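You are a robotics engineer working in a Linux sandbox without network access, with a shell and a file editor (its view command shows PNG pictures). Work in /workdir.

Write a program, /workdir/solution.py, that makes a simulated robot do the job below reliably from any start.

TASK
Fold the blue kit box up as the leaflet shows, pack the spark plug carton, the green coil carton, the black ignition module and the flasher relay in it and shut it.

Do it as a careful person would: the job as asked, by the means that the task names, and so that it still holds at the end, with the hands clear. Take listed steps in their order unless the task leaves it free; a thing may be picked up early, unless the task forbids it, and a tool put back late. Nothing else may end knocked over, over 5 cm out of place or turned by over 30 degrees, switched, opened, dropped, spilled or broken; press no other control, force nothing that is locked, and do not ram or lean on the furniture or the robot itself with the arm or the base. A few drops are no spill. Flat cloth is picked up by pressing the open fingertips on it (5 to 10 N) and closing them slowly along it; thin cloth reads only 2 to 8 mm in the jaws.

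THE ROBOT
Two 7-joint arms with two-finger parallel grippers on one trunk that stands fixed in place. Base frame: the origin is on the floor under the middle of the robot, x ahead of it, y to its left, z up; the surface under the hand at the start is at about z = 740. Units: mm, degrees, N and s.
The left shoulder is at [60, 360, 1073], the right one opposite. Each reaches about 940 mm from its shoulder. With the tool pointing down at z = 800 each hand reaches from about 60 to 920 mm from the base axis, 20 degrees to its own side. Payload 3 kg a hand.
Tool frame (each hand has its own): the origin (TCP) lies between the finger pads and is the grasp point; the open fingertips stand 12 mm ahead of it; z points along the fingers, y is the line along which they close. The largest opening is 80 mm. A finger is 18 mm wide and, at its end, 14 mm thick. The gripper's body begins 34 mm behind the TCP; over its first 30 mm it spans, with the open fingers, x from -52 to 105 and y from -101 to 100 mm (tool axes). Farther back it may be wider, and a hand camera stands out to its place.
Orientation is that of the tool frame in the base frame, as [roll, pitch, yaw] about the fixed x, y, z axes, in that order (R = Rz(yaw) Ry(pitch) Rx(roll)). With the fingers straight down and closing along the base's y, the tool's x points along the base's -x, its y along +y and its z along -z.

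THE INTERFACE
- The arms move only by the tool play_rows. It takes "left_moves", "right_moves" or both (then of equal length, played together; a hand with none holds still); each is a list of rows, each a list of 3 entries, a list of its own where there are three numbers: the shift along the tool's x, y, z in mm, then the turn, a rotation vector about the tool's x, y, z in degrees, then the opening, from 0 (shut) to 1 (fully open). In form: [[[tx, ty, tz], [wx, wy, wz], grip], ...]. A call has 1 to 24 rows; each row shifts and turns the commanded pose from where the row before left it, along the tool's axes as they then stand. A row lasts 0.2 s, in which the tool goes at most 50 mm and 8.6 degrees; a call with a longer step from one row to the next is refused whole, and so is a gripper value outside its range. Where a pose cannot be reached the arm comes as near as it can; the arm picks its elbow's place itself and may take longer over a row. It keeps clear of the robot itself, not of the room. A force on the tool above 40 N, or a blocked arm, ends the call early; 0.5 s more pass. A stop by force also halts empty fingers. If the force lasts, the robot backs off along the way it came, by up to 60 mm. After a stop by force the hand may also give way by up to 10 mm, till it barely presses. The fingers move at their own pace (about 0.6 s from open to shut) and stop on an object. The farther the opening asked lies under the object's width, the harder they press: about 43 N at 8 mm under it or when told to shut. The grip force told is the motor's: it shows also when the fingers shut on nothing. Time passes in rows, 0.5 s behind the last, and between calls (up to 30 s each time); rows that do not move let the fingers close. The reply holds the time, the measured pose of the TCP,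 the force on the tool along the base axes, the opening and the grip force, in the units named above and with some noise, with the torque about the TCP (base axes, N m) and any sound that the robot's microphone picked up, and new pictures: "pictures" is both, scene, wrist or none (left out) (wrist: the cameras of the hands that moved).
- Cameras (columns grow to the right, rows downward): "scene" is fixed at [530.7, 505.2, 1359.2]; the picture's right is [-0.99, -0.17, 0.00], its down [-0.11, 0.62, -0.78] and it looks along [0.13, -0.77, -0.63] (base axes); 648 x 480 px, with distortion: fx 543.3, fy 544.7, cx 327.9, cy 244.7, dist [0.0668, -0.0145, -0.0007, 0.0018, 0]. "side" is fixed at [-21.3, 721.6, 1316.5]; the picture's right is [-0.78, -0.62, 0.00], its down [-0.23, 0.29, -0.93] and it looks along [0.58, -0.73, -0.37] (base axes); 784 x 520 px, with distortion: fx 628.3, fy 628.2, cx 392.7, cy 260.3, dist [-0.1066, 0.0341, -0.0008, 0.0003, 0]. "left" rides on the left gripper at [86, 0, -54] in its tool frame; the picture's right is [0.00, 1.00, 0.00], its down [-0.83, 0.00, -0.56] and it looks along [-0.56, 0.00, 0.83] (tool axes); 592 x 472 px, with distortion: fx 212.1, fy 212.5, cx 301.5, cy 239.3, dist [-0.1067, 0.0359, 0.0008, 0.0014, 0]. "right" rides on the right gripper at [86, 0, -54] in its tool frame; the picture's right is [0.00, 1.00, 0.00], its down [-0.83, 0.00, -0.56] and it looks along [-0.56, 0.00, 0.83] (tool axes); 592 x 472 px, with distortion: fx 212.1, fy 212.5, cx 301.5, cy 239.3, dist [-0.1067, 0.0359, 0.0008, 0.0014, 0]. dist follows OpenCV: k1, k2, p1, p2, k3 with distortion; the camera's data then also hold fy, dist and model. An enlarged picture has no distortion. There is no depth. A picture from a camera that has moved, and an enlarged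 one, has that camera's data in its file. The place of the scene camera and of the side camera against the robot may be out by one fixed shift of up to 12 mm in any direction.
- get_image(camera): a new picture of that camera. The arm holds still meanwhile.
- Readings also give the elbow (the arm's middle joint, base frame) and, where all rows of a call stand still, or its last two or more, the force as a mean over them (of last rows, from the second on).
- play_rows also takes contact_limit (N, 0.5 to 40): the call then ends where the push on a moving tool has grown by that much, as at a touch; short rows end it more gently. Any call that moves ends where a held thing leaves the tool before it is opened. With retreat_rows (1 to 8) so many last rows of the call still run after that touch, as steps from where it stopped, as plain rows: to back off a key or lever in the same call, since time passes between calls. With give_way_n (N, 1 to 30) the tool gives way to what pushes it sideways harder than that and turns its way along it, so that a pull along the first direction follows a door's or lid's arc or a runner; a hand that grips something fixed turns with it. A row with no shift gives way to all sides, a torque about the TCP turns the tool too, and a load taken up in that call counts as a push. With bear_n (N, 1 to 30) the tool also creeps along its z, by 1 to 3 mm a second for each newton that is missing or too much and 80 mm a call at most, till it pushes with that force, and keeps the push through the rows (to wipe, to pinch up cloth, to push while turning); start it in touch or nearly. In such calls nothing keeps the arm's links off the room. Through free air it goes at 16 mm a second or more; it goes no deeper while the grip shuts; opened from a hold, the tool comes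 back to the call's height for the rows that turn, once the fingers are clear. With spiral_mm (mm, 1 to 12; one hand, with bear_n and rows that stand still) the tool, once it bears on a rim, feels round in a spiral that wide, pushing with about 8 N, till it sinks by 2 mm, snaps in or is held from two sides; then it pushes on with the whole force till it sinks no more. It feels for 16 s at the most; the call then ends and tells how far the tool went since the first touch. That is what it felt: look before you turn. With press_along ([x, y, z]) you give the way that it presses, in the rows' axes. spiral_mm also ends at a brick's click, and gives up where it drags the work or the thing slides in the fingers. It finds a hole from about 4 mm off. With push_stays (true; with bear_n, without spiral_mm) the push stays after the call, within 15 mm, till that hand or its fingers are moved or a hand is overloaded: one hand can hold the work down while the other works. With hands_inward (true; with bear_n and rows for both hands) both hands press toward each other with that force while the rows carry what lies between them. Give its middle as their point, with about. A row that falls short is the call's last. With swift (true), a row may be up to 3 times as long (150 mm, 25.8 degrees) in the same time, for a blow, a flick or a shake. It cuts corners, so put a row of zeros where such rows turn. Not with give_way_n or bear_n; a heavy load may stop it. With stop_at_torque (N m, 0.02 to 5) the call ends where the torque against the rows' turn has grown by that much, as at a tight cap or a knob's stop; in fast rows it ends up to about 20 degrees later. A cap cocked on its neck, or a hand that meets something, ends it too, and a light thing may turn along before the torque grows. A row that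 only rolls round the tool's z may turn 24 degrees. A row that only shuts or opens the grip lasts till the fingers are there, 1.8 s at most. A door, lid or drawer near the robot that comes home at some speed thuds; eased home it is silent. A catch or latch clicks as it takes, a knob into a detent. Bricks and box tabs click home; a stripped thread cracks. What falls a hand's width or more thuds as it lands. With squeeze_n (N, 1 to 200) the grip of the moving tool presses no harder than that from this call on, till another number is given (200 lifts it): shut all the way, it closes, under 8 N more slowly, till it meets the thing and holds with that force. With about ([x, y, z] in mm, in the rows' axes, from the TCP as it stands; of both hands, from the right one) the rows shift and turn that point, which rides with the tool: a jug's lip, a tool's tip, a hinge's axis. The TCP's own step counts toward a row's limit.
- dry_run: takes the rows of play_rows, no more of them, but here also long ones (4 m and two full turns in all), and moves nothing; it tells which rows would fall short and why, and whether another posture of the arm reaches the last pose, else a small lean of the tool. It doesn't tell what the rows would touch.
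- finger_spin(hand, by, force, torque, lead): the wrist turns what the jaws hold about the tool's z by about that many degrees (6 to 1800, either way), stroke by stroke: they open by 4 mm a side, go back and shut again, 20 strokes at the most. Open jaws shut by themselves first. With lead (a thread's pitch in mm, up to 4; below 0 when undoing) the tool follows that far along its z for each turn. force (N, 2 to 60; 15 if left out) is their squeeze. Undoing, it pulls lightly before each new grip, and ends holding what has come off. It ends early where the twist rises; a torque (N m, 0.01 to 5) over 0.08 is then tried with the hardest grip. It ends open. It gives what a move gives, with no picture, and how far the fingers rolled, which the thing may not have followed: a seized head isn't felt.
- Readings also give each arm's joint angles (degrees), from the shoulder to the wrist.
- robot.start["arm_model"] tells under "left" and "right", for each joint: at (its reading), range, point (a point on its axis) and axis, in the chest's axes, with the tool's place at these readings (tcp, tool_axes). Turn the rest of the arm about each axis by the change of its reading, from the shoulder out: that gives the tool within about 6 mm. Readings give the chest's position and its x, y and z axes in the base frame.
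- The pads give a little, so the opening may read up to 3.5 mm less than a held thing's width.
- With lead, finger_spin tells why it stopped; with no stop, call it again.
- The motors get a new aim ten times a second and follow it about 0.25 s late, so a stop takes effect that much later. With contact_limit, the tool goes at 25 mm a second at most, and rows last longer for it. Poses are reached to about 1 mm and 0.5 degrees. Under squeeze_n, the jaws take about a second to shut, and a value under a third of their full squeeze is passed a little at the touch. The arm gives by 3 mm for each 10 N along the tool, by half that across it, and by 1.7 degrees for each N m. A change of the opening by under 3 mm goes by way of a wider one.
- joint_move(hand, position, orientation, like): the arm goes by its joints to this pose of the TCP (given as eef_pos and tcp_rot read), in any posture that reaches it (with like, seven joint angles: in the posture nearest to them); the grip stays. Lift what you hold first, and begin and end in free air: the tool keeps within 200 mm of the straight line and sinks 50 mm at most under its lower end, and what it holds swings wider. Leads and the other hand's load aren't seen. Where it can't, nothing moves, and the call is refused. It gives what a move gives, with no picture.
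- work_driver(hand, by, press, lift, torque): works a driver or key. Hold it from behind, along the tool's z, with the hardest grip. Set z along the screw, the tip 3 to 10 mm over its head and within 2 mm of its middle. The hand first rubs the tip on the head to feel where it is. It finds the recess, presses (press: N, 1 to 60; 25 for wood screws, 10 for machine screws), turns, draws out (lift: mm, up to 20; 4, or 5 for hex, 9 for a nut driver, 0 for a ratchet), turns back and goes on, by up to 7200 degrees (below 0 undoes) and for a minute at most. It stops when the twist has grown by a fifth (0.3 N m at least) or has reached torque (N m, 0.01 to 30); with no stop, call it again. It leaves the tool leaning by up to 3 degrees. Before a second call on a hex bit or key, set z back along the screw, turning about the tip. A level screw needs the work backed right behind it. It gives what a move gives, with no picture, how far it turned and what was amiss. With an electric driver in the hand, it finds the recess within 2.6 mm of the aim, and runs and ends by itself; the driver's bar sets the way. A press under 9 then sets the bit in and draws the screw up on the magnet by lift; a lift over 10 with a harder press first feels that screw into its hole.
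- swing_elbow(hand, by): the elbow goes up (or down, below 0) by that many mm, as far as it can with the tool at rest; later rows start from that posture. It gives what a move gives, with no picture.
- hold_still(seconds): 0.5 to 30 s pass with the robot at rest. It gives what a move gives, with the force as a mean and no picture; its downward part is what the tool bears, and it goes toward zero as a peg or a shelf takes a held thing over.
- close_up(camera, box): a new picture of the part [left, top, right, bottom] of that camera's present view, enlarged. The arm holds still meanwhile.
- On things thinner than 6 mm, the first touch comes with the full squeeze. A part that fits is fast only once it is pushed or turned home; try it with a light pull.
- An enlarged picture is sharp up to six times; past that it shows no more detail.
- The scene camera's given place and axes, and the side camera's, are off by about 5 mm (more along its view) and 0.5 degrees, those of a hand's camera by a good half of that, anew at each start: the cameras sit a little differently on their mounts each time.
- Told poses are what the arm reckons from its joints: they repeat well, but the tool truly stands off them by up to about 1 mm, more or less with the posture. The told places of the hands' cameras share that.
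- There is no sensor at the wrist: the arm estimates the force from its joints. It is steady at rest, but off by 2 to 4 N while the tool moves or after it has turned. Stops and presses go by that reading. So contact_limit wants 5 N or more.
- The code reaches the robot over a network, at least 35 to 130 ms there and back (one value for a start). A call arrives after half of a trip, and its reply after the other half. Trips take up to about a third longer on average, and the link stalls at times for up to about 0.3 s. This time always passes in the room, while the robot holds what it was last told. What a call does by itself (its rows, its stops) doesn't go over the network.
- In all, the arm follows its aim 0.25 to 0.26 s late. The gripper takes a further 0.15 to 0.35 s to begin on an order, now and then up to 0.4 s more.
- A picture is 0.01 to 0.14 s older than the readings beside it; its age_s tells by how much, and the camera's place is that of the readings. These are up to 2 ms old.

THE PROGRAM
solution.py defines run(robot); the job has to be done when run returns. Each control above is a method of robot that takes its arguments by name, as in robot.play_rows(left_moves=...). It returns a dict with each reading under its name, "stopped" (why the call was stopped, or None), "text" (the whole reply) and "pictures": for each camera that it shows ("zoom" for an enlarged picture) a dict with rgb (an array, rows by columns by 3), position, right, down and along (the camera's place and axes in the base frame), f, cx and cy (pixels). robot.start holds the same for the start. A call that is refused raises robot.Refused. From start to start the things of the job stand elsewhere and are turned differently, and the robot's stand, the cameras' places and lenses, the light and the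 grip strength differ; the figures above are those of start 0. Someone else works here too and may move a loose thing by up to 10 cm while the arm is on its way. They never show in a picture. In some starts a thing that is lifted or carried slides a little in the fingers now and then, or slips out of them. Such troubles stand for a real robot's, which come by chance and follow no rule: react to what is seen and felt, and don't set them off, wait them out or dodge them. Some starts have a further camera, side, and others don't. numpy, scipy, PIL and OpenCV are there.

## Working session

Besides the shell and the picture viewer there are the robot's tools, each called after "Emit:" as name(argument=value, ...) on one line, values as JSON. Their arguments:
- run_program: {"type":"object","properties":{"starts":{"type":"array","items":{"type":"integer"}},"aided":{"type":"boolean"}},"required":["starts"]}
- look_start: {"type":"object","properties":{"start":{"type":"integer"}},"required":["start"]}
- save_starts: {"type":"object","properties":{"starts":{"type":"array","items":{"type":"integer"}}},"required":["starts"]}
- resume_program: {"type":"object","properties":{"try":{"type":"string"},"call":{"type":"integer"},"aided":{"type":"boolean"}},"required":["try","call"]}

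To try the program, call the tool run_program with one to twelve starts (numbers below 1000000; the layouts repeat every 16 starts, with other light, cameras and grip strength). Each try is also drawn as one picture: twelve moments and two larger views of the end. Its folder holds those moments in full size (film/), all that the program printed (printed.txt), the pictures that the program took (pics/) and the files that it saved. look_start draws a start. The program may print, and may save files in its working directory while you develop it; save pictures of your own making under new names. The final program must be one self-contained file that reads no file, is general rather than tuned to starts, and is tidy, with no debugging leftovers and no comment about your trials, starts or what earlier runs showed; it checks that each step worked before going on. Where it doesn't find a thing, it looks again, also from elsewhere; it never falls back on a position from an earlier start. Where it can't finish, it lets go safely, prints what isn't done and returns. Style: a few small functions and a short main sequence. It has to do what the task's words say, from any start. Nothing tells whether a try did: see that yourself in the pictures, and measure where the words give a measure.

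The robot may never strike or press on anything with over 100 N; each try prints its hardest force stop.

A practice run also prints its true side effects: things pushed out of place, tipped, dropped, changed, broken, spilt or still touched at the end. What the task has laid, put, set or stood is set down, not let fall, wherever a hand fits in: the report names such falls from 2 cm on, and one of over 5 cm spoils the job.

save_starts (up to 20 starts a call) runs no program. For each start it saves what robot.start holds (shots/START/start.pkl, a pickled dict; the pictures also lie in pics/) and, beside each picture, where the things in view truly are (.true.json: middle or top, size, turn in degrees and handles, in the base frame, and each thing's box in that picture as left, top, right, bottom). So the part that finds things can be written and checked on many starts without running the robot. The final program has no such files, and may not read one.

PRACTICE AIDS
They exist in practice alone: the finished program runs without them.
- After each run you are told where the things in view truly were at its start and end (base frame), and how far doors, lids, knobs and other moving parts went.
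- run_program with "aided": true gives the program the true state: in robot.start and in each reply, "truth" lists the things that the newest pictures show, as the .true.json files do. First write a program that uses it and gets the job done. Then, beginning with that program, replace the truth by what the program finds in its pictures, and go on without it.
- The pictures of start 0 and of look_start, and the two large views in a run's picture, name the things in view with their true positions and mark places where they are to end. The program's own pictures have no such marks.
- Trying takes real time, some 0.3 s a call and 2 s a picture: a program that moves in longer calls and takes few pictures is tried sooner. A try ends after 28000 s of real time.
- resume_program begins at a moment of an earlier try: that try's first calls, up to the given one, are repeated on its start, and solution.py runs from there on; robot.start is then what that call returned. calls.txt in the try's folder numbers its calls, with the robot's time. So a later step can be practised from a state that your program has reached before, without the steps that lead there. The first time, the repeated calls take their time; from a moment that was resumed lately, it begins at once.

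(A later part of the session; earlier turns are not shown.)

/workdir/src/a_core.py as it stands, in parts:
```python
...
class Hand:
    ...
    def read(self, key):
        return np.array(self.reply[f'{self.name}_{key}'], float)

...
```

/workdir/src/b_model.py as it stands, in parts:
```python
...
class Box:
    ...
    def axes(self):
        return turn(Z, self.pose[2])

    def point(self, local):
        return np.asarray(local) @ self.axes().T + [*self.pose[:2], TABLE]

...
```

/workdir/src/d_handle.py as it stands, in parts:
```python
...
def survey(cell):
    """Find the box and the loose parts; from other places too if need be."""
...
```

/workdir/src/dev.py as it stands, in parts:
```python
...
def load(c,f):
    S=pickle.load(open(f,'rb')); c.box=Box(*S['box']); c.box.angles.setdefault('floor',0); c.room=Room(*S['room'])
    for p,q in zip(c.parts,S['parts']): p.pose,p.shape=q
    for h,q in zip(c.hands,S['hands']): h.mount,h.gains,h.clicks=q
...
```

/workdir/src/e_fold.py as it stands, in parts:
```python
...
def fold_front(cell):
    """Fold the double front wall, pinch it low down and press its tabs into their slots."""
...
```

```bash
cd /workdir && cat src/e_fold.py src/f_main.py src/dev.py; cat mk mx lg
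```

```text
# ---------------------------------------------------------------- folding

FROM_BACK, FROM_FRONT = tool(Y, 22), tool(-Y, 22)  # leaning apart keeps the two forearms clear of each other


def hold(box, hand, point, axes, force):
    """Press the box down with open fingers, so that it stays put while the other hand works."""
    hand.travel(box.at(point, axes, gap=JAW))
    hand.move(box.at(np.add(point, 18 * Z), axes), box.at(np.add(point, 6 * Z), axes, step=8))
    hand.press(force)


def leading_edge(axes, out):
    """The lower edge of the shut fingers' end that faces against the direction out, in tool axes."""
    corners = np.array([(x, y, TIP) for x in (-9, 9) for y in (-14, 14)])
    for direction in (out, Z):
        along = corners @ axes.T @ direction
        corners = corners[along < along.min() + 0.1]
    return corners.mean(0)


def fingertip(box, name, offset, axes):
    """A maker of waypoints for the fingers' leading edge, given as (outward, upward) from a panel's crease."""
    panel = PANELS[name]
    contact = leading_edge(axes, panel.out)
    return lambda outward, upward, step=40: box.at((panel.hinge + outward) * panel.out + upward * Z + offset, axes, contact, 0, step)


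def prise(hand, tip, length, arc):
    """Press the fingertips against the edge of a flat panel and take it up along an arc."""
    hand.travel(tip(length + 7, 62), 75)
    hand.move(tip(length + 7, 20), tip(length + 6, 4, 8), tip(length + 6, -1.5, 2), tip(length - 6, -1.5, 2.5), Way(), squeeze_n=200)
    hand.move(*[tip(*point, 4) for point in arc])
    hand.move(tip(length + 4, arc[-1][1], 12))


def fold_up(cell, name, offset, lifting, pushing, end, seconds):
    """Fold a panel that lies on the table, and hold it bent past its goal, since the card springs back."""
    box, hand, panel = cell.box, cell.right, PANELS[name]
    length = max(np.dot(panel.outline, panel.out[:2])) - panel.hinge
    tip = fingertip(box, name, offset, pushing)
    if box.angles[name] < 14:
        prise(hand, fingertip(box, name, offset, lifting), length, [polar(length - 6, angle) for angle in range(0, 53, 4)])
    else:
        hand.travel(tip(length + 6, 62), 75)
    under = [tip(u + 0.5, max(5, v - 8), 6) for u, v in (polar(length - 2, angle) for angle in range(14, 90, 6))]
    over = [tip(*polar(length - 11, angle) + polar(CARD / 2, angle - 90) + (0, CARD / 2)) for angle in np.linspace(92, end, 10)]
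    hand.move(tip(length + 6, 6, 12), *under, *over)
    if seconds:
        cell.robot.hold_still(seconds=seconds)
    hand.move(*over[::-2], tip(30, length - 7), tip(30, 62))


def pinch_ear(cell, name):
    """Pinch a front ear and swing it far into the tray; pushed, it would tip its side over and jam."""
    box, hand, sign = cell.box, cell.left, SIDES[name.split()[0]]

    def pinch(angle, gap=0):
        spin = turn(Z, -sign * angle)
        return box.at((86.5 * sign, -72, 36) - 45 * spin @ Y, spin @ tool(-Y), gap=gap, step=20)
    start = box.angles[name]
    hand.travel(pinch(start, 40), 85)
    hand.move(pinch(start, 40))
    hand.grip(0, squeeze=20)
    hand.move(*map(pinch, np.linspace(start, 154, 22)))
    cell.robot.hold_still(seconds=8)
    hand.move(*map(pinch, np.linspace(154, 88, 10)))
    hand.grip(24)


def push_ear(cell, name):
    """Push a back ear round the end of its side, far into the tray."""
    hand, panel, outside = cell.right, PANELS[name], SIDES[name.split()[0]] * X

    def tip(angle, above=0, step=10):
        (cos, sin), crease = polar(1, angle), 86 * outside + panel.hinge * panel.out + (36 + above) * Z
        along, normal = cos * panel.out - sin * outside, cos * outside + sin * panel.out
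        return cell.box.at(crease + 44 * along + normal * (CARD / 2 + np.abs(normal) @ (14, 9, 0)), FROM_BACK, gap=0, step=step)
    hand.travel(tip(-32), 85)
    hand.move(tip(-32, step=20), *[tip(angle) for angle in np.linspace(-20, 154, 17)])
    cell.robot.hold_still(seconds=12)
    hand.move(tip(130), tip(105), tip(80), tip(80, 35, 20))


def fold_until(cell, hand, name, least, lookout, fold, *details):
    """Fold a panel until the hand's camera, from the lookout, finds it standing at the least angle."""
    box = cell.box
    watched = [name] + [child for child, panel in PANELS.items() if panel.parent == name]
    for tries_left in (2, 1, 0):
        look(box, hand, box.at(*lookout), *watched)
        if box.angles[name] >= least:
            return
        if tries_left:
            fold(cell, name, *details)
            box.angles[name] = least + 8
    raise Trouble(f'the {name} does not stand')


def fold_side(cell, name):
    """The tray is alike at both ends, so this also works on a blank that lies the wrong way round."""
    facing = -np.sign(cell.box.axes()[0, 0])
    axes = tool(facing * Y, 22)
    if cell.box.angles[name] < 80:
        hold(cell.box, cell.left, -108 * facing * Y, tool(facing * X), 28)
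        fold_until(cell, cell.right, name, 80, ((0, 120 * facing, 130), axes), fold_up, 54 * facing * Y, axes, axes, 159, 15)


def fold_sides(cell):
    first, second = sorted(SIDES, key=lambda end: cell.box.point(SIDES[end] * X)[0])
    fold_side(cell, f'{first} side')
    survey(cell)
    square_up(cell)
    fold_side(cell, f'{second} side')


def fold_front_ears(cell):
    hold(cell.box, cell.right, (0, 170, 0), FROM_BACK, 25)
    for end in SIDES:
        fold_until(cell, cell.left, f'{end} front ear', 75, ((0, -60, 110), FROM_FRONT), pinch_ear)


def roll_point(wall, roll, reach):
    """(outward, upward) of a point on the inner wall, with the front wall and the roll beyond it at these angles."""
    return polar(52, wall) + polar(reach, wall + roll)


def roll_front(box, hand):
    """One finger raises the front wall and rolls the inner wall over the ears; then the jaws draw the two together."""
    def finger(outward, upward, step=6, gap=30):
        return box.at((-12, -74.5 - outward, upward), tool(X), (0, -gap / 2 - 14, TIP), gap, step)
    raising = (15, 0), (17, 14), (22, 28), (30, 30), (40, 30), (50, 30), (60, 30)
    rolling = (70, 30), (80, 30), (90, 30), (90, 50), (90, 70), (90, 90)
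    hand.travel(finger(118, 70), 85)
    hand.move(finger(115, 12, 40), *[finger(*roll_point(wall, roll, 54) - (0, 12)) for wall, roll in raising],
              *[finger(*roll_point(wall, roll, 40) + (0, (roll - 30) / 15)) for wall, roll in rolling],
              finger(-41, 40, 1.5), finger(-41, 26, 4))
    for gap in (24, 18, 13, 8, 4):
        with suppress(Slip):
            hand.move(finger(-12.5 - gap, 26, 4, gap), *[Way()] * 4, squeeze_n=40)
    hand.grip(0, 40)
    hand.grip(16)


def fold_front(cell):
    """Fold the double front wall, pinch it low down and press its tabs into their slots."""
    box, hand = cell.box, cell.left
    creases, lookout = ('front wall', 'wall top', 'inner wall'), ((0, -130, 130), FROM_FRONT)
    hold(box, cell.right, (52, 113, 0), tool(X), 25)
    look(box, hand, box.at(*lookout), *creases)
    folded, pinch = sum(box.angles[name] for name in creases), box.at((-12, -71.5, 13), tool(X), gap=16, step=4)
    if folded < 20:
        arc = [roll_point(*angles, 50.5) for angles in ((1, 6), (3, 14), (7, 20), (12, 22), (20, 22), (28, 20), (36, 18), (44, 16))]
        prise(hand, fingertip(box, 'front wall', -12 * X, tool(-Y, -4)), 108.5, arc)
    if folded < 245:
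        roll_front(box, hand)
    else:
        hand.travel(pinch, 85)
    box.angles.update(dict.fromkeys(creases, 90))
    hand.move(pinch)
    hand.grip(0, squeeze=15)
    with suppress(Slip):
        hand.press(20)
    hand.grip(24)
    withdraw(cell)
    look(box, hand, box.at(*lookout), *creases)
    if hand.clicks < 2 or box.angles['front wall'] < 80:
        raise Trouble('the tabs have not clicked into their slots')


def hold_front_wall(cell):
    hold(cell.box, cell.left, (0, -65, 55), tool(-Y, 30), 12)


def fold_back_ears(cell):
    hold_front_wall(cell)
    for end in SIDES:
        fold_until(cell, cell.right, f'{end} back ear', 80, ((0, 80, 110), FROM_BACK), push_ear)


def fold_wings_and_flap(cell):
    """The flap is only creased lightly: its spring against the front wall is what keeps the lid shut."""
    lookout = (0, 260, 110), FROM_BACK
    hold(cell.box, cell.left, (0, 147, 0), FROM_FRONT, 25)
    for end in SIDES:
        fold_until(cell, cell.right, f'{end} wing', 85, lookout, fold_up, 241 * Y, FROM_BACK, FROM_BACK, 156, 12)
    fold_until(cell, cell.right, 'flap', 34, lookout, fold_up, 0, tool(Y), tool(Y, 8), 92, 0)


def lid_point(wall, lid, reach):
    """A point on the lid's middle line, with the back wall and the lid at these angles."""
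    return np.r_[0, (74.5, CARD / 2) + polar(52.5, wall) + polar(reach, wall + lid)]


def fold_back_wall(cell):
    """Swing the lid up by its flap, which bends the back wall's crease and leaves the lid's own straight."""
    box, hand = cell.box, cell.right

    def pinch(wall, flap, gap=0, reach=35):
        point = lid_point(wall, 0, 142) + np.r_[0, polar(reach, wall + flap)]
        return box.at(point, turn(X, wall + flap - 90) @ tool(X), 0 * Z, gap, 10)
    hold_front_wall(cell)
    start = box.angles['back wall']
    hand.travel(pinch(start, 68, 52, 105))
    hand.move(pinch(start, 68, 52))
    hand.grip(0, squeeze=20)
    hand.move(*[pinch(wall, 68 - wall / 2) for wall in np.linspace(start, 90, 10)])
    cell.robot.hold_still(seconds=10)
    hand.move(*[pinch(wall, 45) for wall in (75, 65, 55, 45)])
    hand.grip(48)
    hand.move(pinch(45, 45, 48, 75))
    box.angles['back wall'] = 35
    look(box, hand, box.at((30, 220, 245), tool(X)), 'back wall', 'lid', 'flap')
    if box.angles['back wall'] < 25:
        raise Trouble('the back wall is not creased')


# ---------------------------------------------------------------- packing and shutting

def pack(cell):
    box, hand = cell.box, cell.left
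    for _ in range(14):
        if not cell.loose():
            break
        relocate(cell, cell.loose()[0], packing=True)
    hand.travel(box.at((0, -10, 170), tool(-Y, -10)))
    unseen = set(cell.parts) - find_parts(cell, [View(hand)], cell.parts)
    for part in unseen:
        part.pose = None
    if cell.loose():
        raise Trouble(f'the {cell.loose()[0].name} is not in the box')


def on_lid(box, wall, lid, reach=92, step=8):
    """The waypoint at which the shut fingers touch the lid's outer face."""
    axes, normal = tool(Y, 28), np.r_[0, polar(1, wall + lid - 90)]
    return box.at(lid_point(wall, lid, reach) + normal * (CARD / 2 + 9 * abs(normal @ axes[:, 0])), axes, gap=0, step=step)


def on_flap(box, lid, direction, reach, step=6):
    """The waypoint that puts the open fingers' ends in this direction from the flap's crease."""
    return box.at(lid_point(90, lid, 142) + np.r_[0, polar(reach, direction)], tool(-Y, 42), (-9, 0, TIP), JAW, step)


def raise_lid(cell):
    """Push the back wall upright before the lid's crease bends, so that the wings pass over the ears."""
    box, hand = cell.box, cell.right
    stages = (24, 0, 141), (35, 0, 139), (48, 0, 137), (62, 0, 135), (75, 0, 132), (85, 0, 128), (88, 0, 96), (90, 15, 95), (90, 30, 94)
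    hold_front_wall(cell)
    hand.travel(on_lid(box, 22, 0, 168), 200)
    hand.move(on_lid(box, 22, 0, 168, 40), *[on_lid(box, *stage) for stage in stages], squeeze_n=200)


def shut_lid(cell):
    """The right hand lowers the lid while the left, stroking up the flap, tucks it in behind the front wall."""
    box, left, right = cell.box, cell.left, cell.right
    if box.angles['lid'] < 25:
        raise_lid(cell)
    else:
        right.travel(on_lid(box, 88, 12), 210)
        right.move(on_lid(box, 88, 12, step=20), on_lid(box, 90, 30))
    left.travel(on_flap(box, 60, 205, 110), 85)
    left.move(on_flap(box, 60, 205, 110, 40))
    right.move(on_lid(box, 90, 45, 93), on_lid(box, 90, 60))
    start = 139 + min(box.angles['flap'], 44)
    stroke = (start, 34), (200, 30), (222, 28.5), (237, 27), (252, 26)
    left.move(on_flap(box, 60, start, 70, 40), *[on_flap(box, 60, *point) for point in stroke])
    for lid in range(62, 75, 3):
        play({left: [on_flap(box, lid, 165 + 1.5 * lid, 36 - lid / 6, 9)], right: [on_lid(box, 90, lid)]})
    left.move(on_flap(box, 74, 235, 27), on_flap(box, 60, 205, 110, 40))
    right.move(*[on_lid(box, 90, lid, step=3) for lid in (80, 85, 90)])
    cell.robot.hold_still(seconds=15)
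    box.angles.update(dict.fromkeys(('back wall', 'lid', 'flap'), 88))
    right.rise(170)
    cell.robot.hold_still(seconds=8)
    look(box, right, box.at((170, 0, 130), tool(X, 15)), 'back wall', 'lid', 'flap')
    if box.angles['back wall'] + box.angles['lid'] < 174:
        raise Trouble('the lid has sprung open')


# ---------------------------------------------------------------- the job

STEPS = {'sliding the blank into reach': slide_blank, 'calibrating the cameras': calibrate, 'folding the sides': fold_sides,
         'folding the front ears': fold_front_ears, 'locking the front wall': fold_front, 'folding the back ears': fold_back_ears,
         'folding the wings and the flap': fold_wings_and_flap, 'raising the back wall': fold_back_wall,
         'packing the parts': pack, 'shutting the lid': shut_lid}


def let_go(cell):
    """Set down what a hand holds, and lift both hands clear."""
    for hand in cell.hands:
        with suppress(Trouble, cell.robot.Refused):
            if hand.laden and hand.read('width') > 10:
                hand.move(Way(np.r_[hand.place[:2], TABLE + TIP + 3], step=4), contact_limit=6)
            if hand.gap < 10:
                hand.grip(min(JAW, hand.read('width') + 8))
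            hand.laden = False
            hand.move(Way(hand.place + 60 * Z, step=10))


def attempt(cell, step):
    """Look the table over and do a step; after trouble, let go and begin it again."""
    for tries_left in (3, 2, 1, 0):
        try:
            survey(cell)
            if cell.box.angles['far side'] > 70 and cell.box.angles['back wall'] < 15:
                square_up(cell)
            return step(cell)
        except (Trouble, cell.robot.Refused):
            let_go(cell)
            if not tries_left:
                raise


def run(robot):
    cell = Cell(robot)
    for done, step in enumerate(STEPS.values()):
        try:
            attempt(cell, step)
        except (Trouble, robot.Refused) as trouble:
            print(f'Stopped: {trouble}. Not done: {", ".join(list(STEPS)[done:])}.')
            break
    with suppress(Trouble, robot.Refused):
        withdraw(cell)

# ======== dev harness
import pickle, builtins, os, time, traceback
np.set_printoptions(precision=1,suppress=True,linewidth=250)
def print(*a):
    with open('log.txt','a') as f: builtins.print(*a,file=f)
SHORT={n:''.join(w[0] for w in n.split()).upper() if ' ' in n else n for n in PANELS}; SHORT.update({'far wing':'FWG','near wing':'NWG'})
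class Spy:
    def __init__(s,r): s.r=r; s.start={'arm_model':AM,**r.start}; s.Refused=r.Refused; s.T={}; s.fresh={}; s.n=0; s.t=r.start['t']; s.pics=[]; s.verbose=False; s.note(r.start)
    def note(s,r):
        tr=r.get('truth') or []
        if isinstance(tr,dict): tr=tr.get('things',tr)
        for t in tr:
            n=t['name'].replace('blue kit box ','').replace('right ','near ').replace('left ','far ').replace('lid ','').replace('black ','').replace('green ',''); s.T[n]=s.fresh[n]=t
    def __getattr__(s,k):
        def call(**kw):
            s.n+=1
            try: r=getattr(s.r,k)(**kw)
            except s.Refused as e: print('    REFUSED #%d'%s.n,k,str(e)[:200]); raise
            if k=='get_image': s.note(r); s.pics.append((s.n,kw['camera'],r['pictures'][kw['camera']]))
            elif k!='dry_run':
                s.t=r['t']; s.fresh={}
                ex=[l[:150] for l in r['text'].split('\n') if not l.startswith(('t:','left_','right_','chest','left joints','right joints','stops so'))]
                hs=[h for h in ('left','right') if h+'_moves' in kw]
                F=max([np.linalg.norm(r[h+'_ft_force']) for h in hs]+[0])
                if r['stopped'] and 'contact_limit' not in kw or [e for e in ex if 'push stays' not in e and 'bear' not in e and 'as was asked' not in e] or (F>13 and 'bear_n' not in kw) or s.verbose: print('    #%d t=%.0f'%(s.n,s.t),r['stopped'] and r['stopped'][:50],ex[:3],*['%s %s F%s w%.1f'%(h[0],np.array(r[h+'_eef_pos']),np.array(r[h+'_ft_force']),r[h+'_width']) for h in hs])
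                g=gap_between(r['left_joint angles'],r['right_joint angles']); door=r['right_elbow'][1]+412
                with open('arms.txt','a') as f: builtins.print(s.n,'%.0f %s'%g,'door %.0f'%door,k[0],*[np.int32(r[h+k]) for h in ('left_','right_') for k in ('eef_pos','elbow','joint angles')],file=f)
                if g[0]<15 or door<15: print('    CLOSE #%d %.0f %s door %.0f'%(s.n,*g,door))
            return r
        return call
def spy(name,after):
    f=globals()[name]
    def g(*a,**k):
        try: r=f(*a,**k)
        except Trouble: after(None,*a,**k); raise
        after(r,*a,**k); return r
    globals()[name]=g
def dump(kind,views,**k):
    pickle.dump(dict(kind=kind,pics=[(v.hand.name,v.picture,v.hand.mount,v.hand.gains) for v in views],T=dict(SPY.T),fresh=set(SPY.fresh),room=CELL.room and tuple(CELL.room),**k),open('d%04d_%s.pkl'%(SPY.n,kind),'wb'))
_track=track
def track(box,views,*creases):
    dump('box',views,pose=box.pose,angles=dict(box.angles),creases=creases)
    try: _track(box,views,*creases)
    finally:
        t=SPY.fresh.get('blue kit box'); e=t and np.r_[box.pose[:2]-t['centre'][:2],wrap(box.pose[2]-t['yaw'])]
        print('  #%d t=%.0f box'%(SPY.n,SPY.t),''.join(v.hand.name[0] for v in views),box.pose,'err',e,' '.join('%s=%.0f%s'%(SHORT[n],a,'/%.0f'%SPY.fresh[n]['now'] if n in SPY.fresh else '') for n,a in box.angles.items() if abs(a)>3 or n in SPY.fresh and abs(SPY.fresh[n]['now'])>3))
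_fp=find_parts
def find_parts(c,views,wanted):
    dump('parts',views,parts=[(p.pose,p.shape) for p in c.parts],wanted=[p.name for p in wanted])
    F=_fp(c,views,wanted); o=['NOT:'+p.name.split()[0] for p in wanted if p not in F and len(views)>1]
    for p in F:
        t=SPY.fresh.get(p.name); o.append('%s%s%s%s'%(p.name.split()[0],np.int32(p.pose),'*'*p.shapes.index(p.shape),'e'+str(np.int32(np.round(np.r_[p.pose[:2]-t['centre'][:2],wrap(p.pose[2]-t['yaw'],p.shape[3])]))) if t else ''))
    print('  #%d parts'%SPY.n,' '.join(' '.join(o).split()).replace('[ ','[')); return F
spy('fit_mount',lambda r,h,b,v:(dump('mount',v,pose=b.pose),print('  mount',h.name,np.round(h.mount,2).tolist(),b.pose,SPY.T.get('blue kit box',{}).get('centre'),SPY.T.get('blue kit box',{}).get('yaw'))))
spy('pick',lambda r,c,h,p,square:print('  #%d pick'%SPY.n,p.name,h.name,h.place,'roll %.0f lean %.0f'%(h.roll(h.axes),-np.degrees(np.arcsin(h.axes[2,0]))),'w',h.read('width')))
spy('put',lambda r,c,h,p,w:print('  #%d put'%SPY.n,p.name,w and w.place))
spy('find_room',lambda r,v:print('  room',r and np.array(r)))
def state(c): return dict(box=(c.box.pose,c.box.angles),parts=[(p.pose,p.shape) for p in c.parts],room=c.room and tuple(c.room),hands=[(h.mount,h.gains,h.clicks) for h in c.hands])
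def load(c,f):
    S=pickle.load(open(f,'rb')); c.box=Box(*S['box']); c.box.angles.setdefault('floor',0); c.room=Room(*S['room'])
    for p,q in zip(c.parts,S['parts']): p.pose,p.shape=q
    for h,q in zip(c.hands,S['hands']): h.mount,h.gains,h.clicks=q
_ud=Hand.undrift
def ud(h):
    e=h.place-h.read('eef_pos'); _ud(h)
    if abs(e).max()>2: print('    drift #%d'%SPY.n,h.name[0],e)
Hand.undrift=ud
_lg=let_go
def let_go(c):
    import sys
    print('  TROUBLE #%d'%SPY.n,str(sys.exc_info()[1])[:150],[(f.name,f.lineno) for f in traceback.extract_tb(sys.exc_info()[2])][1:5]); _lg(c)
def run(robot):
    global SPY,CELL
    SPY=Spy(robot); SPY.Refused=robot.Refused; CELL=c=Cell(SPY); t0=time.time()
    try:
        if RESUME: load(c,RESUME)
        for i,step in list(enumerate(STEPS.values()))[FIRST:LAST]:
            print('STEP',i,step.__name__,'#%d t=%.0f real %.0f'%(SPY.n,SPY.t,time.time()-t0)); pickle.dump(state(c),open('state%d.pkl'%i,'wb'))
            SPY.verbose=i in VERBOSE
            def once(c):
                try: step(c)
                except Trouble as e: raise RuntimeError(e)
            attempt(c,step if TRIES>1 else once)
        print('END #%d t=%.0f real %.0f'%(SPY.n,SPY.t,time.time()-t0)); pickle.dump(state(c),open('state%d.pkl'%(i+1),'wb'))
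        withdraw(c)
    except Exception as e: print('#%d'%SPY.n,''.join(traceback.format_exception(e.__context__ or e))[-500:]); SPY.get_image(camera='scene')
#!/bin/bash
# mk FIRST LAST [resume_state] [tries] [verbose]
cd /workdir; cat src/[a-f]_*.py src/arms.py src/dev.py > solution.py
echo "FIRST,LAST,RESUME,TRIES,VERBOSE=${1:-0},${2:-99},'${3:+/workdir/runs/$3/state$1.pkl}',${4:-1},[$5]" >> solution.py; python3 -c "import solution"
#!/bin/bash
# mx experiment_file : builds solution.py with an experiment (defines exp(c))
cd /workdir; cat src/[a-f]_*.py src/arms.py src/dev.py xlib.py $1 > solution.py
cat >> solution.py <<'F'
def run(robot):
    global SPY,CELL
    SPY=Spy(robot); CELL=c=Cell(SPY)
    try: exp(c)
    except Exception: print(traceback.format_exc()[-700:])
F
python3 -c "import solution"
#!/bin/bash
n=$(ls /workdir/runs|tail -1|cut -c1-3); for d in /workdir/runs/${n}_*; do echo $d; cut -c1-${1:-250} $d/log.txt | grep -vE "${2:-zzzz}"; done
```

```bash
cd /workdir; cat xlib.py; cat x1.py; cat mont.py; ls runs | tail -8; ls runs/079_start0 | grep -v '^d0' | head -30
```

```text
def tp(c,cams=('right',)):
    for k in cams: SPY.get_image(camera=k)
    t=SPY.T['blue kit box']; return np.r_[t['centre'][:2],t['yaw']%360]
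def rep(c,h,tag,cams=('left','right')):
    p=tp(c,cams); print(tag,'#%d'%SPY.n,'d',(h.read('eef_pos')-h.place)@c.box.axes(),'F',h.read('ft_force')@c.box.axes(),'w',h.read('width'),p,' '.join('%s=%.0f'%(SHORT[n],SPY.fresh[n]['now']) for n in PANELS if n in SPY.fresh and abs(SPY.fresh[n]['now'])>3))
def exp(c):
    load(c,'/workdir/runs/073_start9/state9.pkl')
    global play
    _p=play
    def play(plans,**k):
        r=_p(plans,**k)
        if not k.get('roaming'): h=next(iter(plans)); rep(c,h,h.name[0])
        return r
    shut_lid(c); c.robot.hold_still(seconds=30); rep(c,c.right,'later')
import sys
from PIL import Image
def mont(files,out,cols=3,scale=1.0):
    ims=[Image.open(f).convert('RGB') for f in files]
    w=max(i.width for i in ims); h=max(i.height for i in ims)
    W=Image.new('RGB',(w*min(cols,len(ims)),h*((len(ims)+cols-1)//cols)))
    for k,i in enumerate(ims): W.paste(i,(w*(k%cols),h*(k//cols)))
    if scale!=1: W=W.resize((int(W.width*scale),int(W.height*scale)),Image.LANCZOS)
    W.save(out)
if __name__=='__main__':
    mont(sys.argv[4:],sys.argv[1],int(sys.argv[2]),float(sys.argv[3]))
075_start9
076_start9
077_start9
078_start9
079_start0
079_start1
079_start2
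079_start5
arms.txt
calls.txt
film
film.png
log.txt
pics
printed.txt
solution.py
state0.pkl
state1.pkl
state2.pkl
state3.pkl
state4.pkl
```

```bash
cd /workdir && for s in 0 5; do echo == $s; cut -c1-260 runs/079_start$s/log.txt | grep -vE 'drift| parts |CLOSE' | awk '/STEP 3/,0' | head -50; done
```

```text
== 0
STEP 3 fold_front_ears #182 t=290 real 266
  #187 t=296 box lr [ 591.  -110.5  178.6] err [ 1.  -0.5 -0.4] NS=92 NFE=-15/-18 NBE=-17/-18 FS=91 FFE=-15/-20 FBE=-21
  #199 t=313 box l [ 590.3 -109.4  178.6] err [ 0.3  0.6 -0.4] NS=92 NFE=-18 NBE=-17/-18 FS=91 FFE=-15/-20 FBE=-21/-20
  #213 t=349 box l [ 590.7 -109.2  178.5] err [-0.3  0.8 -0.5] NS=92 NFE=87/88 NBE=-17/-18 FS=91 FFE=-15 FBE=-21/-20
  #216 t=351 box l [ 590.8 -109.2  178.5] err [-0.2  0.8 -0.5] NS=92 NFE=87/88 NBE=-17/-18 FS=91 FFE=-20 FBE=-21/-20
  #231 t=388 box l [ 591.4 -108.5  178.3] err [-0.6  2.5 -0.7] NS=92 NFE=87/88 NBE=-17/-18 FS=91 FFE=88/88 FBE=-21/-20
STEP 4 fold_front #231 t=388 real 374
  #239 t=398 box lr [ 590.4 -111.4  178.9] err [-0.6 -0.4 -0.1] NS=92 NFE=87 NBE=-17/-18 FS=91 FFE=88 FBE=-21/-20
  #251 t=414 box l [ 591.6 -108.4  178.3] err [-0.4  2.6 -0.7] NS=92/89 NFE=87/88 NBE=-17/-18 FS=91 FFE=88/88 FBE=-21
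    #275 t=471 stopped in row 1 (left hand): the force on the too ['stopped in row 1 (left hand): the force on the tool passed its limit at 40 N (the readings are from after the stop); the commanded pose is now the mea'] l [606.1 -39.1 760.4] F[-0.7  3.5  3.6]
  TROUBLE #275 stopped in row 1 (left hand): the force on the tool passed its limit at 40 N (the readings are from after the stop); the commanded pose is now the mea [('fold_front', 1018), ('grip', 150), ('move', 147), ('play', 181)]
  #284 t=482 box lr [ 592.3 -103.8  178.7] err [-1.7 -0.8 -0.3] FW=90/52 WT=90/55 IW=90/59 NS=92 NFE=87/89 NBE=-17/-18 FS=91 FFE=88 FBE=-21/-20
  #295 t=500 box l [ 593.6 -104.3  178.3] err [-0.4 -1.3  0.3] FW=45/52 WT=23/55 IW=90/59 NS=92/90 NFE=87/89 NBE=-17/-18 FS=91 FFE=88/89 FBE=-21
    #302 t=519 None [] l [607.8 -42.6 804.3] F[-2.5  6.3 12.8] w30.7
    #303 t=521 stopped in row 8 (left hand): the force on the too ['stopped in row 8 (left hand): the force on the tool passed its limit at 43 N (the readings are from after the stop); the commanded pose is now the mea'] l [608.7 -44.  804.4] F[-2.1  4.4  8.1]
  TROUBLE #303 stopped in row 8 (left hand): the force on the tool passed its limit at 43 N (the readings are from after the stop); the commanded pose is now the mea [('fold_front', 1010), ('roll_front', 989), ('move', 147), ('play', 181)]
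  #312 t=533 box lr [ 593.  -104.5  178.7] err [-2.  -1.5  0.7] FW=45/49 WT=23/58 IW=90/60 NS=92 NFE=87/90 NBE=-17/-18 FS=91 FFE=88 FBE=-21/-20
  #323 t=549 box l [ 594.1 -104.5  178.3] err [-0.9 -0.5  0.3] FW=45/49 WT=25/58 IW=90/60 NS=92/90 NFE=87/90 NBE=-17/-18 FS=91 FFE=88/91 FBE=-21
    #330 t=568 None [] l [608.4 -42.4 804.2] F[-1.6  6.1 12.3] w30.4
    #331 t=570 stopped in row 8 (left hand): the force on the too ['stopped in row 8 (left hand): the force on the tool passed its limit at 43 N (the readings are from after the stop); the commanded pose is now the mea'] l [608.9 -44.  804.3] F[-1.2  3.6  7.4]
  TROUBLE #331 stopped in row 8 (left hand): the force on the tool passed its limit at 43 N (the readings are from after the stop); the commanded pose is now the mea [('fold_front', 1010), ('roll_front', 989), ('move', 147), ('play', 181)]
  #340 t=582 box lr [ 594.2 -104.1  178.5] err [-1.8 -1.1  0.5] FW=45/49 WT=25/58 IW=90/59 NS=92 NFE=87/92 NBE=-17/-18 FS=91 FFE=88 FBE=-21/-20
  #351 t=598 box l [ 595.8 -103.7  178. ] err [-1.2 -0.7 -0. ] FW=45/49 WT=26/58 IW=90/59 NS=92/90 NFE=87/92 NBE=-17/-18 FS=91 FFE=88/91 FBE=-21
    #358 t=617 None [] l [610.5 -40.8 803.9] F[-2.   5.7 12.7] w30.4
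    #359 t=619 stopped in row 8 (left hand): the force on the too ['stopped in row 8 (left hand): the force on the tool passed its limit at 40 N (the readings are from after the stop); the commanded pose is now the mea'] l [611.1 -42.4 803.9] F[0.3 4.  6.5] w3
  TROUBLE #359 stopped in row 8 (left hand): the force on the tool passed its limit at 40 N (the readings are from after the stop); the commanded pose is now the mea [('fold_front', 1010), ('roll_front', 989), ('move', 147), ('play', 181)]
#361 ^^^^^^^^^^^^^^^^^^^^^
              finger(-41, 40, 1.5), finger(-41, 26, 4))
              ^^^^^^^^^^^^^^^^^^^^^^^^^^^^^^^^^^^^^^^^^
  File "solution.py", line 147, in move
    return play({self: ways}, **options)
  File "solution.py", line 181, in play
    raise (Slip if 'left the tool' in fault else Trouble)(fault)
<run_path>.Trouble: stopped in row 8 (left hand): the force on the tool passed its limit at 40 N (the readings are from after the stop); the commanded pose is now the measured one

== 5
STEP 3 fold_front_ears #217 t=325 real 292
  #222 t=332 box lr [ 591.1 -110.4  179.7] err [-0.9  0.6 -0.3] NS=93 NFE=-19/-21 NBE=-21/-21 FS=92 FFE=-15/-21 FBE=-21
  #233 t=349 box l [ 591.9 -109.5  179.5] err [-0.1  1.5 -0.5] NS=93 NFE=-21/-21 NBE=-21/-21 FS=92 FFE=-15 FBE=-21/-21
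  #247 t=383 box l [ 591.5 -109.2  179.2] err [-0.5  1.8 -0.8] NS=93 NFE=87/88 NBE=-21/-21 FS=92 FFE=-15 FBE=-21/-21
  #250 t=386 box l [ 591.7 -109.3  179.2] err [-0.3  1.7 -0.8] NS=93 NFE=87/88 NBE=-21/-21 FS=92 FFE=-20 FBE=-21/-21
  #265 t=422 box l [ 592.9 -108.2  179.2] err [-0.1  2.8 -0.8] NS=93 NFE=87/88 NBE=-21/-21 FS=92 FFE=89/88 FBE=-21/-21
STEP 4 fold_front #265 t=422 real 396
  #272 t=431 box lr [ 591.7 -110.4  179.5] err [-0.3  0.6  0.5] NS=93 NFE=87 NBE=-21/-21 FS=92 FFE=89 FBE=-21/-21
  #283 t=448 box l [ 592.2 -108.1  179.3] err [-0.8  2.9  0.3] NS=93/89 NFE=87/88 NBE=-21/-21 FS=92 FFE=89/88 FBE=-21
  #318 t=517 box l [591.  -47.8 179.7] err [-0.   1.2 -0.3] FW=51/51 WT=18/58 IW=91/51 NS=93/90 NFE=87/89 NBE=-21/-21 FS=92/90 FFE=89/89 FBE=-21/-21
  TROUBLE #318 the tabs have not clicked into their slots [('fold_front', 1022)]
  #327 t=530 box lr [590.1 -49.  179.7] err [-0.9  0.  -0.3] FW=51/51 WT=18/58 IW=91/51 NS=93/90 NFE=87/89 NBE=-21 FS=92 FFE=89/89 FBE=-21
  #342 t=553 box lr [ 591.4 -109.7  179.8] err [-0.6  0.3 -0.2] FW=51/51 WT=18/58 IW=91/51 NS=93 NFE=87 NBE=-21/-21 FS=92 FFE=89 FBE=-21/-21
  #354 t=570 box l [ 592.3 -110.   179.6] err [-0.7 -0.  -0.4] FW=45/51 WT=20/58 IW=90/51 NS=93/90 NFE=87/89 NBE=-21/-21 FS=92 FFE=89/89 FBE=-21
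    #362 t=592 stopped in row 9 (left hand): the force on the too ['stopped in row 9 (left hand): the force on the tool passed its limit at 47 N (the readings are from after the stop); the commanded pose is now the mea'] l [604.4 -49.4 803.5] F[-2.2  0.2  6.2]
  TROUBLE #362 stopped in row 9 (left hand): the force on the tool passed its limit at 47 N (the readings are from after the stop); the commanded pose is now the mea [('fold_front', 1010), ('roll_front', 989), ('move', 147), ('play', 181)]
  #371 t=603 box lr [ 593.  -110.7  179.5] err [-1.   0.3  0.5] FW=45/49 WT=20/58 IW=90/50 NS=93 NFE=87 NBE=-21/-21 FS=92 FFE=89 FBE=-21/-21
  #383 t=621 box l [ 593.9 -107.8  179.2] err [-0.1  3.2  0.2] FW=47/49 WT=23/58 IW=87/50 NS=93/90 NFE=87/92 NBE=-21/-21 FS=92 FFE=89/91 FBE=-21
    #391 t=642 stopped in row 9 (left hand): the force on the too ['stopped in row 9 (left hand): the force on the tool passed its limit at 42 N (the readings are from after the stop); the commanded pose is now the mea'] l [607.1 -48.4 802.6] F[-0.1 -0.5  4.3]
  TROUBLE #391 stopped in row 9 (left hand): the force on the tool passed its limit at 42 N (the readings are from after the stop); the commanded pose is now the mea [('fold_front', 1010), ('roll_front', 989), ('move', 147), ('play', 181)]
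  #400 t=654 box lr [ 595.  -111.8  179.2] err [-1.   0.2  0.2] FW=47/47 WT=23/58 IW=87/49 NS=93 NFE=87 NBE=-21/-21 FS=92 FFE=89 FBE=-21/-21
  #411 t=670 box l [ 595.7 -111.8  179. ] err [-0.3  0.2 -0. ] FW=45/47 WT=23/58 IW=85/49 NS=93/90 NFE=87/92 NBE=-21/-21 FS=92 FFE=89/91 FBE=-21
    #419 t=692 stopped in row 9 (left hand): the force on the too ['stopped in row 9 (left hand): the force on the tool passed its limit at 47 N (the readings are from after the stop); the commanded pose is now the mea'] l [609.2 -52.3 803.7] F[-1.9 -0.7  3.9]
  TROUBLE #419 stopped in row 9 (left hand): the force on the tool passed its limit at 47 N (the readings are from after the stop); the commanded pose is now the mea [('fold_front', 1010), ('roll_front', 989), ('move', 147), ('play', 181)]
#421 ^^^^^^^^^^^^^^^^^^^^^
              finger(-41, 40, 1.5), finger(-41, 26, 4))
              ^^^^^^^^^^^^^^^^^^^^^^^^^^^^^^^^^^^^^^^^^
  File "solution.py", line 147, in move
    return play({self: ways}, **options)
  File "solution.py", line 181, in play
    raise (Slip if 'left the tool' in fault else Trouble)(fault)
<run_path>.Trouble: stopped in row 9 (left hand): the force on the tool passed its limit at 47 N (the readings are from after the stop); the commanded pose is now the measured one
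```

```bash
cd /workdir && cat > x1.py <<'E'
def exp(c):
    load(c,'/workdir/runs/079_start5/state4.pkl')
    global play
    _p=play
    survey(c)
    def play(plans,**k):
        try: r=_p(plans,**k)
        finally:
            if not k.get('roaming'):
                h=next(iter(plans)); rep(c,h,h.name[0]+' %s'%((h.read('eef_pos')-c.box.point((0,0,0)))@c.box.axes()),('right','left'))
        return r
    fold_front(c)
E
./mx x1.py; sed -n 263,268p runs/079_start5/calls.txt | cut -c1-150; ls start0/pics
```

```text
263 420.7 s play_rows
264 421.5 s play_rows
265 421.6 s get_image
266 424.1 s play_rows
267 425.3 s joint_move
268 427.2 s play_rows
000_left.json
000_left.png
000_right.json
000_right.png
000_scene.json
000_scene.png
000_side.json
000_side.png
```

Emit:
resume_program(try="079_start5", call=265, aided=true)

```text
start 5: the program ran to its end; ended at 457 s after 30 calls; force stops 1, the hardest at 40 N; side effects: kit box is still touched; kit box lid is still touched; picture: runs/080_start5/film.png
truly, at the start (base frame, mm): blue kit box middle [658.0, -137.0, 741.0], turned 171.0 degrees; spark plug carton middle [604.0, -473.0, 753.0], turned -158.0 degrees; blue kit box inside top [658.0, -138.0, 742.0], turned 171.0 degrees; green coil carton middle [771.0, -486.0, 762.0], turned -46.0 degrees; black ignition module middle [628.0, 179.0, 751.0], turned 121.0 degrees; flasher relay middle [573.0, 81.0, 760.0], turned -32.0 degrees; blue kit box right lid wing middle [525.0, -320.0, 741.0], turned to 0.0 degrees (shut 90.0, open 0.0); blue kit box lid flap middle [613.0, -424.0, 741.0], turned to -0.0 degrees (shut 90.0, open 0.0); blue kit box lid middle [627.0, -332.0, 741.0], turned to -0.0 degrees (shut 90.0, open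 0.0); blue kit box right front ear middle [563.0, -19.0, 741.0], turned to -0.0 degrees (shut 90.0, open 0.0); blue kit box right back ear middle [532.0, -218.0, 741.0], turned to 0.0 degrees (shut 90.0, open 0.0); blue kit box back wall middle [642.0, -236.0, 741.0], turned to -0.0 degrees (shut 90.0, open 0.0); blue kit box left lid wing middle [728.0, -352.0, 741.0], turned to 0.0 degrees (shut 90.0, open 0.0); blue kit box right side middle [547.0, -119.0, 741.0], turned to -0.0 degrees (shut 90.0, open 0.0); blue kit box inner wall middle [682.0, 18.0, 741.0], turned to -0.0 degrees (shut 90.0, open 0.0); blue kit box wall top middle [678.0, -9.0, 741.0], turned to -0.0 degrees (shut 90.0, open 0.0)
truly, at the end (base frame, mm): blue kit box middle [594.0, -112.0, 741.0], turned 179.0 degrees; spark plug carton middle [600.0, -521.0, 752.0], turned 180.0 degrees; blue kit box inside top [594.0, -113.0, 742.0], turned 179.0 degrees; green coil carton middle [770.0, -527.0, 762.0], turned 180.0 degrees; black ignition module middle [635.0, 189.0, 751.0], turned -180.0 degrees; flasher relay middle [711.0, 120.0, 760.0], turned 1.0 degrees; blue kit box inner wall middle [597.0, 46.0, 741.0], turned to 0.3 degrees (shut 90.0, open 0.0); blue kit box right back ear middle [496.0, -208.0, 767.0], turned to -21.2 degrees (shut 90.0, open 0.0); blue kit box back wall middle [592.0, -212.0, 741.0], turned to 0.0 degrees (shut 90.0, open 0.0); blue kit box wall top middle [597.0, 18.0, 741.0], turned to -0.3 degrees (shut 90.0, open 0.0); blue kit box front wall middle [596.0, -11.0, 741.0], turned to 0.1 degrees (shut 90.0, open 0.0); blue kit box lid middle [590.0, -309.0, 741.0], turned to 0.0 degrees (shut 90.0, open 0.0); blue kit box right lid wing middle [487.0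, -311.0, 741.0], turned to 0.4 degrees (shut 90.0, open 0.0); blue kit box right side middle [508.0, -110.0, 767.0], turned to 89.2 degrees (shut 90.0, open 0.0); blue kit box left front ear middle [653.0, -39.0, 767.0], turned to 87.7 degrees (shut 90.0, open 0.0); blue kit box right front ear middle [539.0, -37.0, 767.0], turned to 88.2 degrees (shut 90.0, open 0.0)
truly, parts that move: blue kit box right lid wing turns from 90 (shut) to 0 (open) degrees: 0 at the start, 0 to 0.4 on the way, 0.4 at the end; blue kit box lid flap turns from 90 (shut) to 0 (open) degrees: -0 at the start, -0.1 to 0.1 on the way, 0.1 at the end; blue kit box lid turns from 90 (shut) to 0 (open) degrees: -0 at the start, -0.1 to 1.3 on the way, 0 at the end; blue kit box right front ear turns from 90 (shut) to 0 (open) degrees: -0 at the start, -42.7 to 154.4 on the way, 88.2 at the end; blue kit box right back ear turns from 90 (shut) to 0 (open) degrees: 0 at the start, -42.7 to 0.1 on the way, -21.2 at the end; blue kit box back wall turns from 90 (shut) to 0 (open) degrees: -0 at the start, -1.7 to 0.1 on the way, 0 at the end; blue kit box left lid wing turns from 90 (shut) to 0 (open) degrees: 0 at the start, 0 to 0.3 on the way, 0.3 at the end; blue kit box right side turns from 90 (shut) to 0 (open) degrees: -0 at the start, -0 to 153.2 on the way, 89.2 at the end
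```

```bash
cd /workdir && ./lg 250 'drift| parts '
```

```text
/workdir/runs/080_start5
  #7 t=430 box lr [ 591.5 -110.6  179.6] err [-0.5  0.4  0.6] NS=93 NFE=87 NBE=-21/-21 FS=92 FFE=89 FBE=-21/-21
r [ 52.2 113.3  18.7] #13 d [0.2 0.3 0.2] F [ 1.9 -0.1 -0.6] w 80.0 [ 592. -111.  179.] NS=89 NFE=88 NBE=-21 FS=90 FBE=-21
r [ 51.9 113.   13.8] #16 d [0. 0. 0.] F [10.4  2.7 26.2] w 80.0 [ 592. -111.  179.] NS=89 NFE=88 NBE=-21 FS=90 FBE=-21
l [   0.5 -135.   142. ] #24 d [ 0.5 -0.3  0.4] F [ 2.5  6.  -1.7] w 80.0 [ 593. -111.  179.] NS=89 NFE=88 NBE=-21 FFE=88
  #25 t=449 box l [ 592.7 -108.3  179.2] err [-0.3  2.7  0.2] NS=93/89 NFE=87/88 NBE=-21/-21 FS=92 FFE=89/88 FBE=-21
    #28 t=457 stopped in row 14 (left hand): the force on the to ['stopped in row 14 (left hand): the force on the tool passed its limit at 40 N (the readings are from after the stop); the commanded pose is now the me'] l [607.3  79.  752.7] F[-3.8 -
l [ -12.  -187.5   12.7] #30 d [0. 0. 0.] F [ 3.7  7.  -2.3] w 5.3 [ 594. -112.  179.] NS=89 NFE=88 NBE=-21 FFE=88
 7, 20), tip(length + 6, 4, 8), tip(length + 6, -1.5, 2), tip(length - 6, -1.5, 2.5), Way(), squeeze_n=200)
    ~~~~~~~~~^^^^^^^^^^^^^^^^^^^^^^^^^^^^^^^^^^^^^^^^^^^^^^^^^^^^^^^^^^^^^^^^^^^^^^^^^^^^^^^^^^^^^^^^^^^^^^^^^^^^^^^^^^^^^^^^^^^^^^^^
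  File "solution.py", line 147, in move
    return play({self: ways}, **options)
  File "solution.py", line 1297, in play
    try: r=_p(plans,**k)
           ~~^^^^^^^^^^^
  File "solution.py", line 181, in play
    raise (Slip if 'left the tool' in fault else Trouble)(fault)
<run_path>.Trouble: stopped in row 14 (left hand): the force on the tool passed its limit at 40 N (the readings are from after the stop); the commanded pose is now the measured one
```

```bash
cd /workdir && for s in 1 2; do echo == $s; cut -c1-200 runs/079_start$s/log.txt | grep -vE 'drift| parts |CLOSE' | awk '/STEP 4/,/STEP 5/' | head -50; done; cat t6.py; python3 t6.py runs/079_start5/d0283_box.pkl
```

```text
== 1
STEP 4 fold_front #260 t=423 real 395
  #267 t=432 box lr [ 603.9 -117.7  180. ] err [-0.1  0.3  0. ] NS=92 NFE=87 NBE=-17/-17 FS=92 FFE=88 FBE=-26/-25
  #279 t=449 box l [ 604.6 -116.4  179.9] err [ 0.6  1.6 -0.1] NS=92/90 NFE=87/88 NBE=-17/-17 FS=92 FFE=88/88 FBE=-26
    #303 t=505 None ['heard: click, click'] l [617.2 -46.2 759.6] F[-1.6  0.8 10.2] w24.4
  #314 t=521 box l [ 605.1 -118.5  180. ] err [ 0.1 -1.5 -0. ] FW=88/90 WT=95/94 IW=90/85 NS=92/90 NFE=87/90 NBE=-17 FS=92/90 FFE=88/90 FBE=-26/-25
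STEP 5 fold_back_ears #314 t=521 real 484
== 2
STEP 4 fold_front #299 t=462 real 433
  #307 t=471 box lr [ 590.7 -109.7  180.1] err [ 0.7 -0.7  0.1] NS=92 NFE=87 NBE=-19/-19 FS=92 FFE=88 FBE=-19/-18
  #319 t=489 box l [ 588.6 -107.3  180.5] err [-1.4  1.7  0.5] NS=92/88 NFE=87/88 NBE=-19/-19 FS=92 FFE=88/87 FBE=-19
    #336 t=530 stopped in row 5 (left hand): the held thing left  ['stopped in row 5 (left hand): the held thing left the tool; the commanded pose is now the measured one'] l [598.3 -36.1 778.9] F[-0.
    #343 t=540 None ['heard: click, click'] l [600.4 -35.5 760.2] F[-3.2  0.3  9. ] w24.0
  #354 t=556 box l [ 589.2 -108.1  180.9] err [-1.8 -0.1  0.9] FW=88/90 WT=96/92 IW=90/87 NS=92/90 NFE=87/90 NBE=-19/-19 FS=92/90 FFE=88/90 FBE=-19
STEP 5 fold_back_ears #354 t=556 real 517
exec(open('off.py').read())
ims=[]
for f in sys.argv[1:]:
    D=loadd(f)
    A={k:(D['T'][k]['now'] if k in D['T'] else D['angles'][k]) for k in PANELS}
    b=Box(D['tp'],A); c=Box(D['pose'],dict(D['angles']))
    with suppress(Trouble): track(c,D['V'],*D['creases'])
    print({k:(round(c.angles[k]),round(A[k])) for k in A if abs(A[k]-c.angles[k])>4},c.pose-b.pose)
    for v in D['V']: ims+=[overlay(v,b,s=1.2),overlay(v,c,s=1.2)]
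save(ims,2)
{} [-0.77  2.9   0.27]
```

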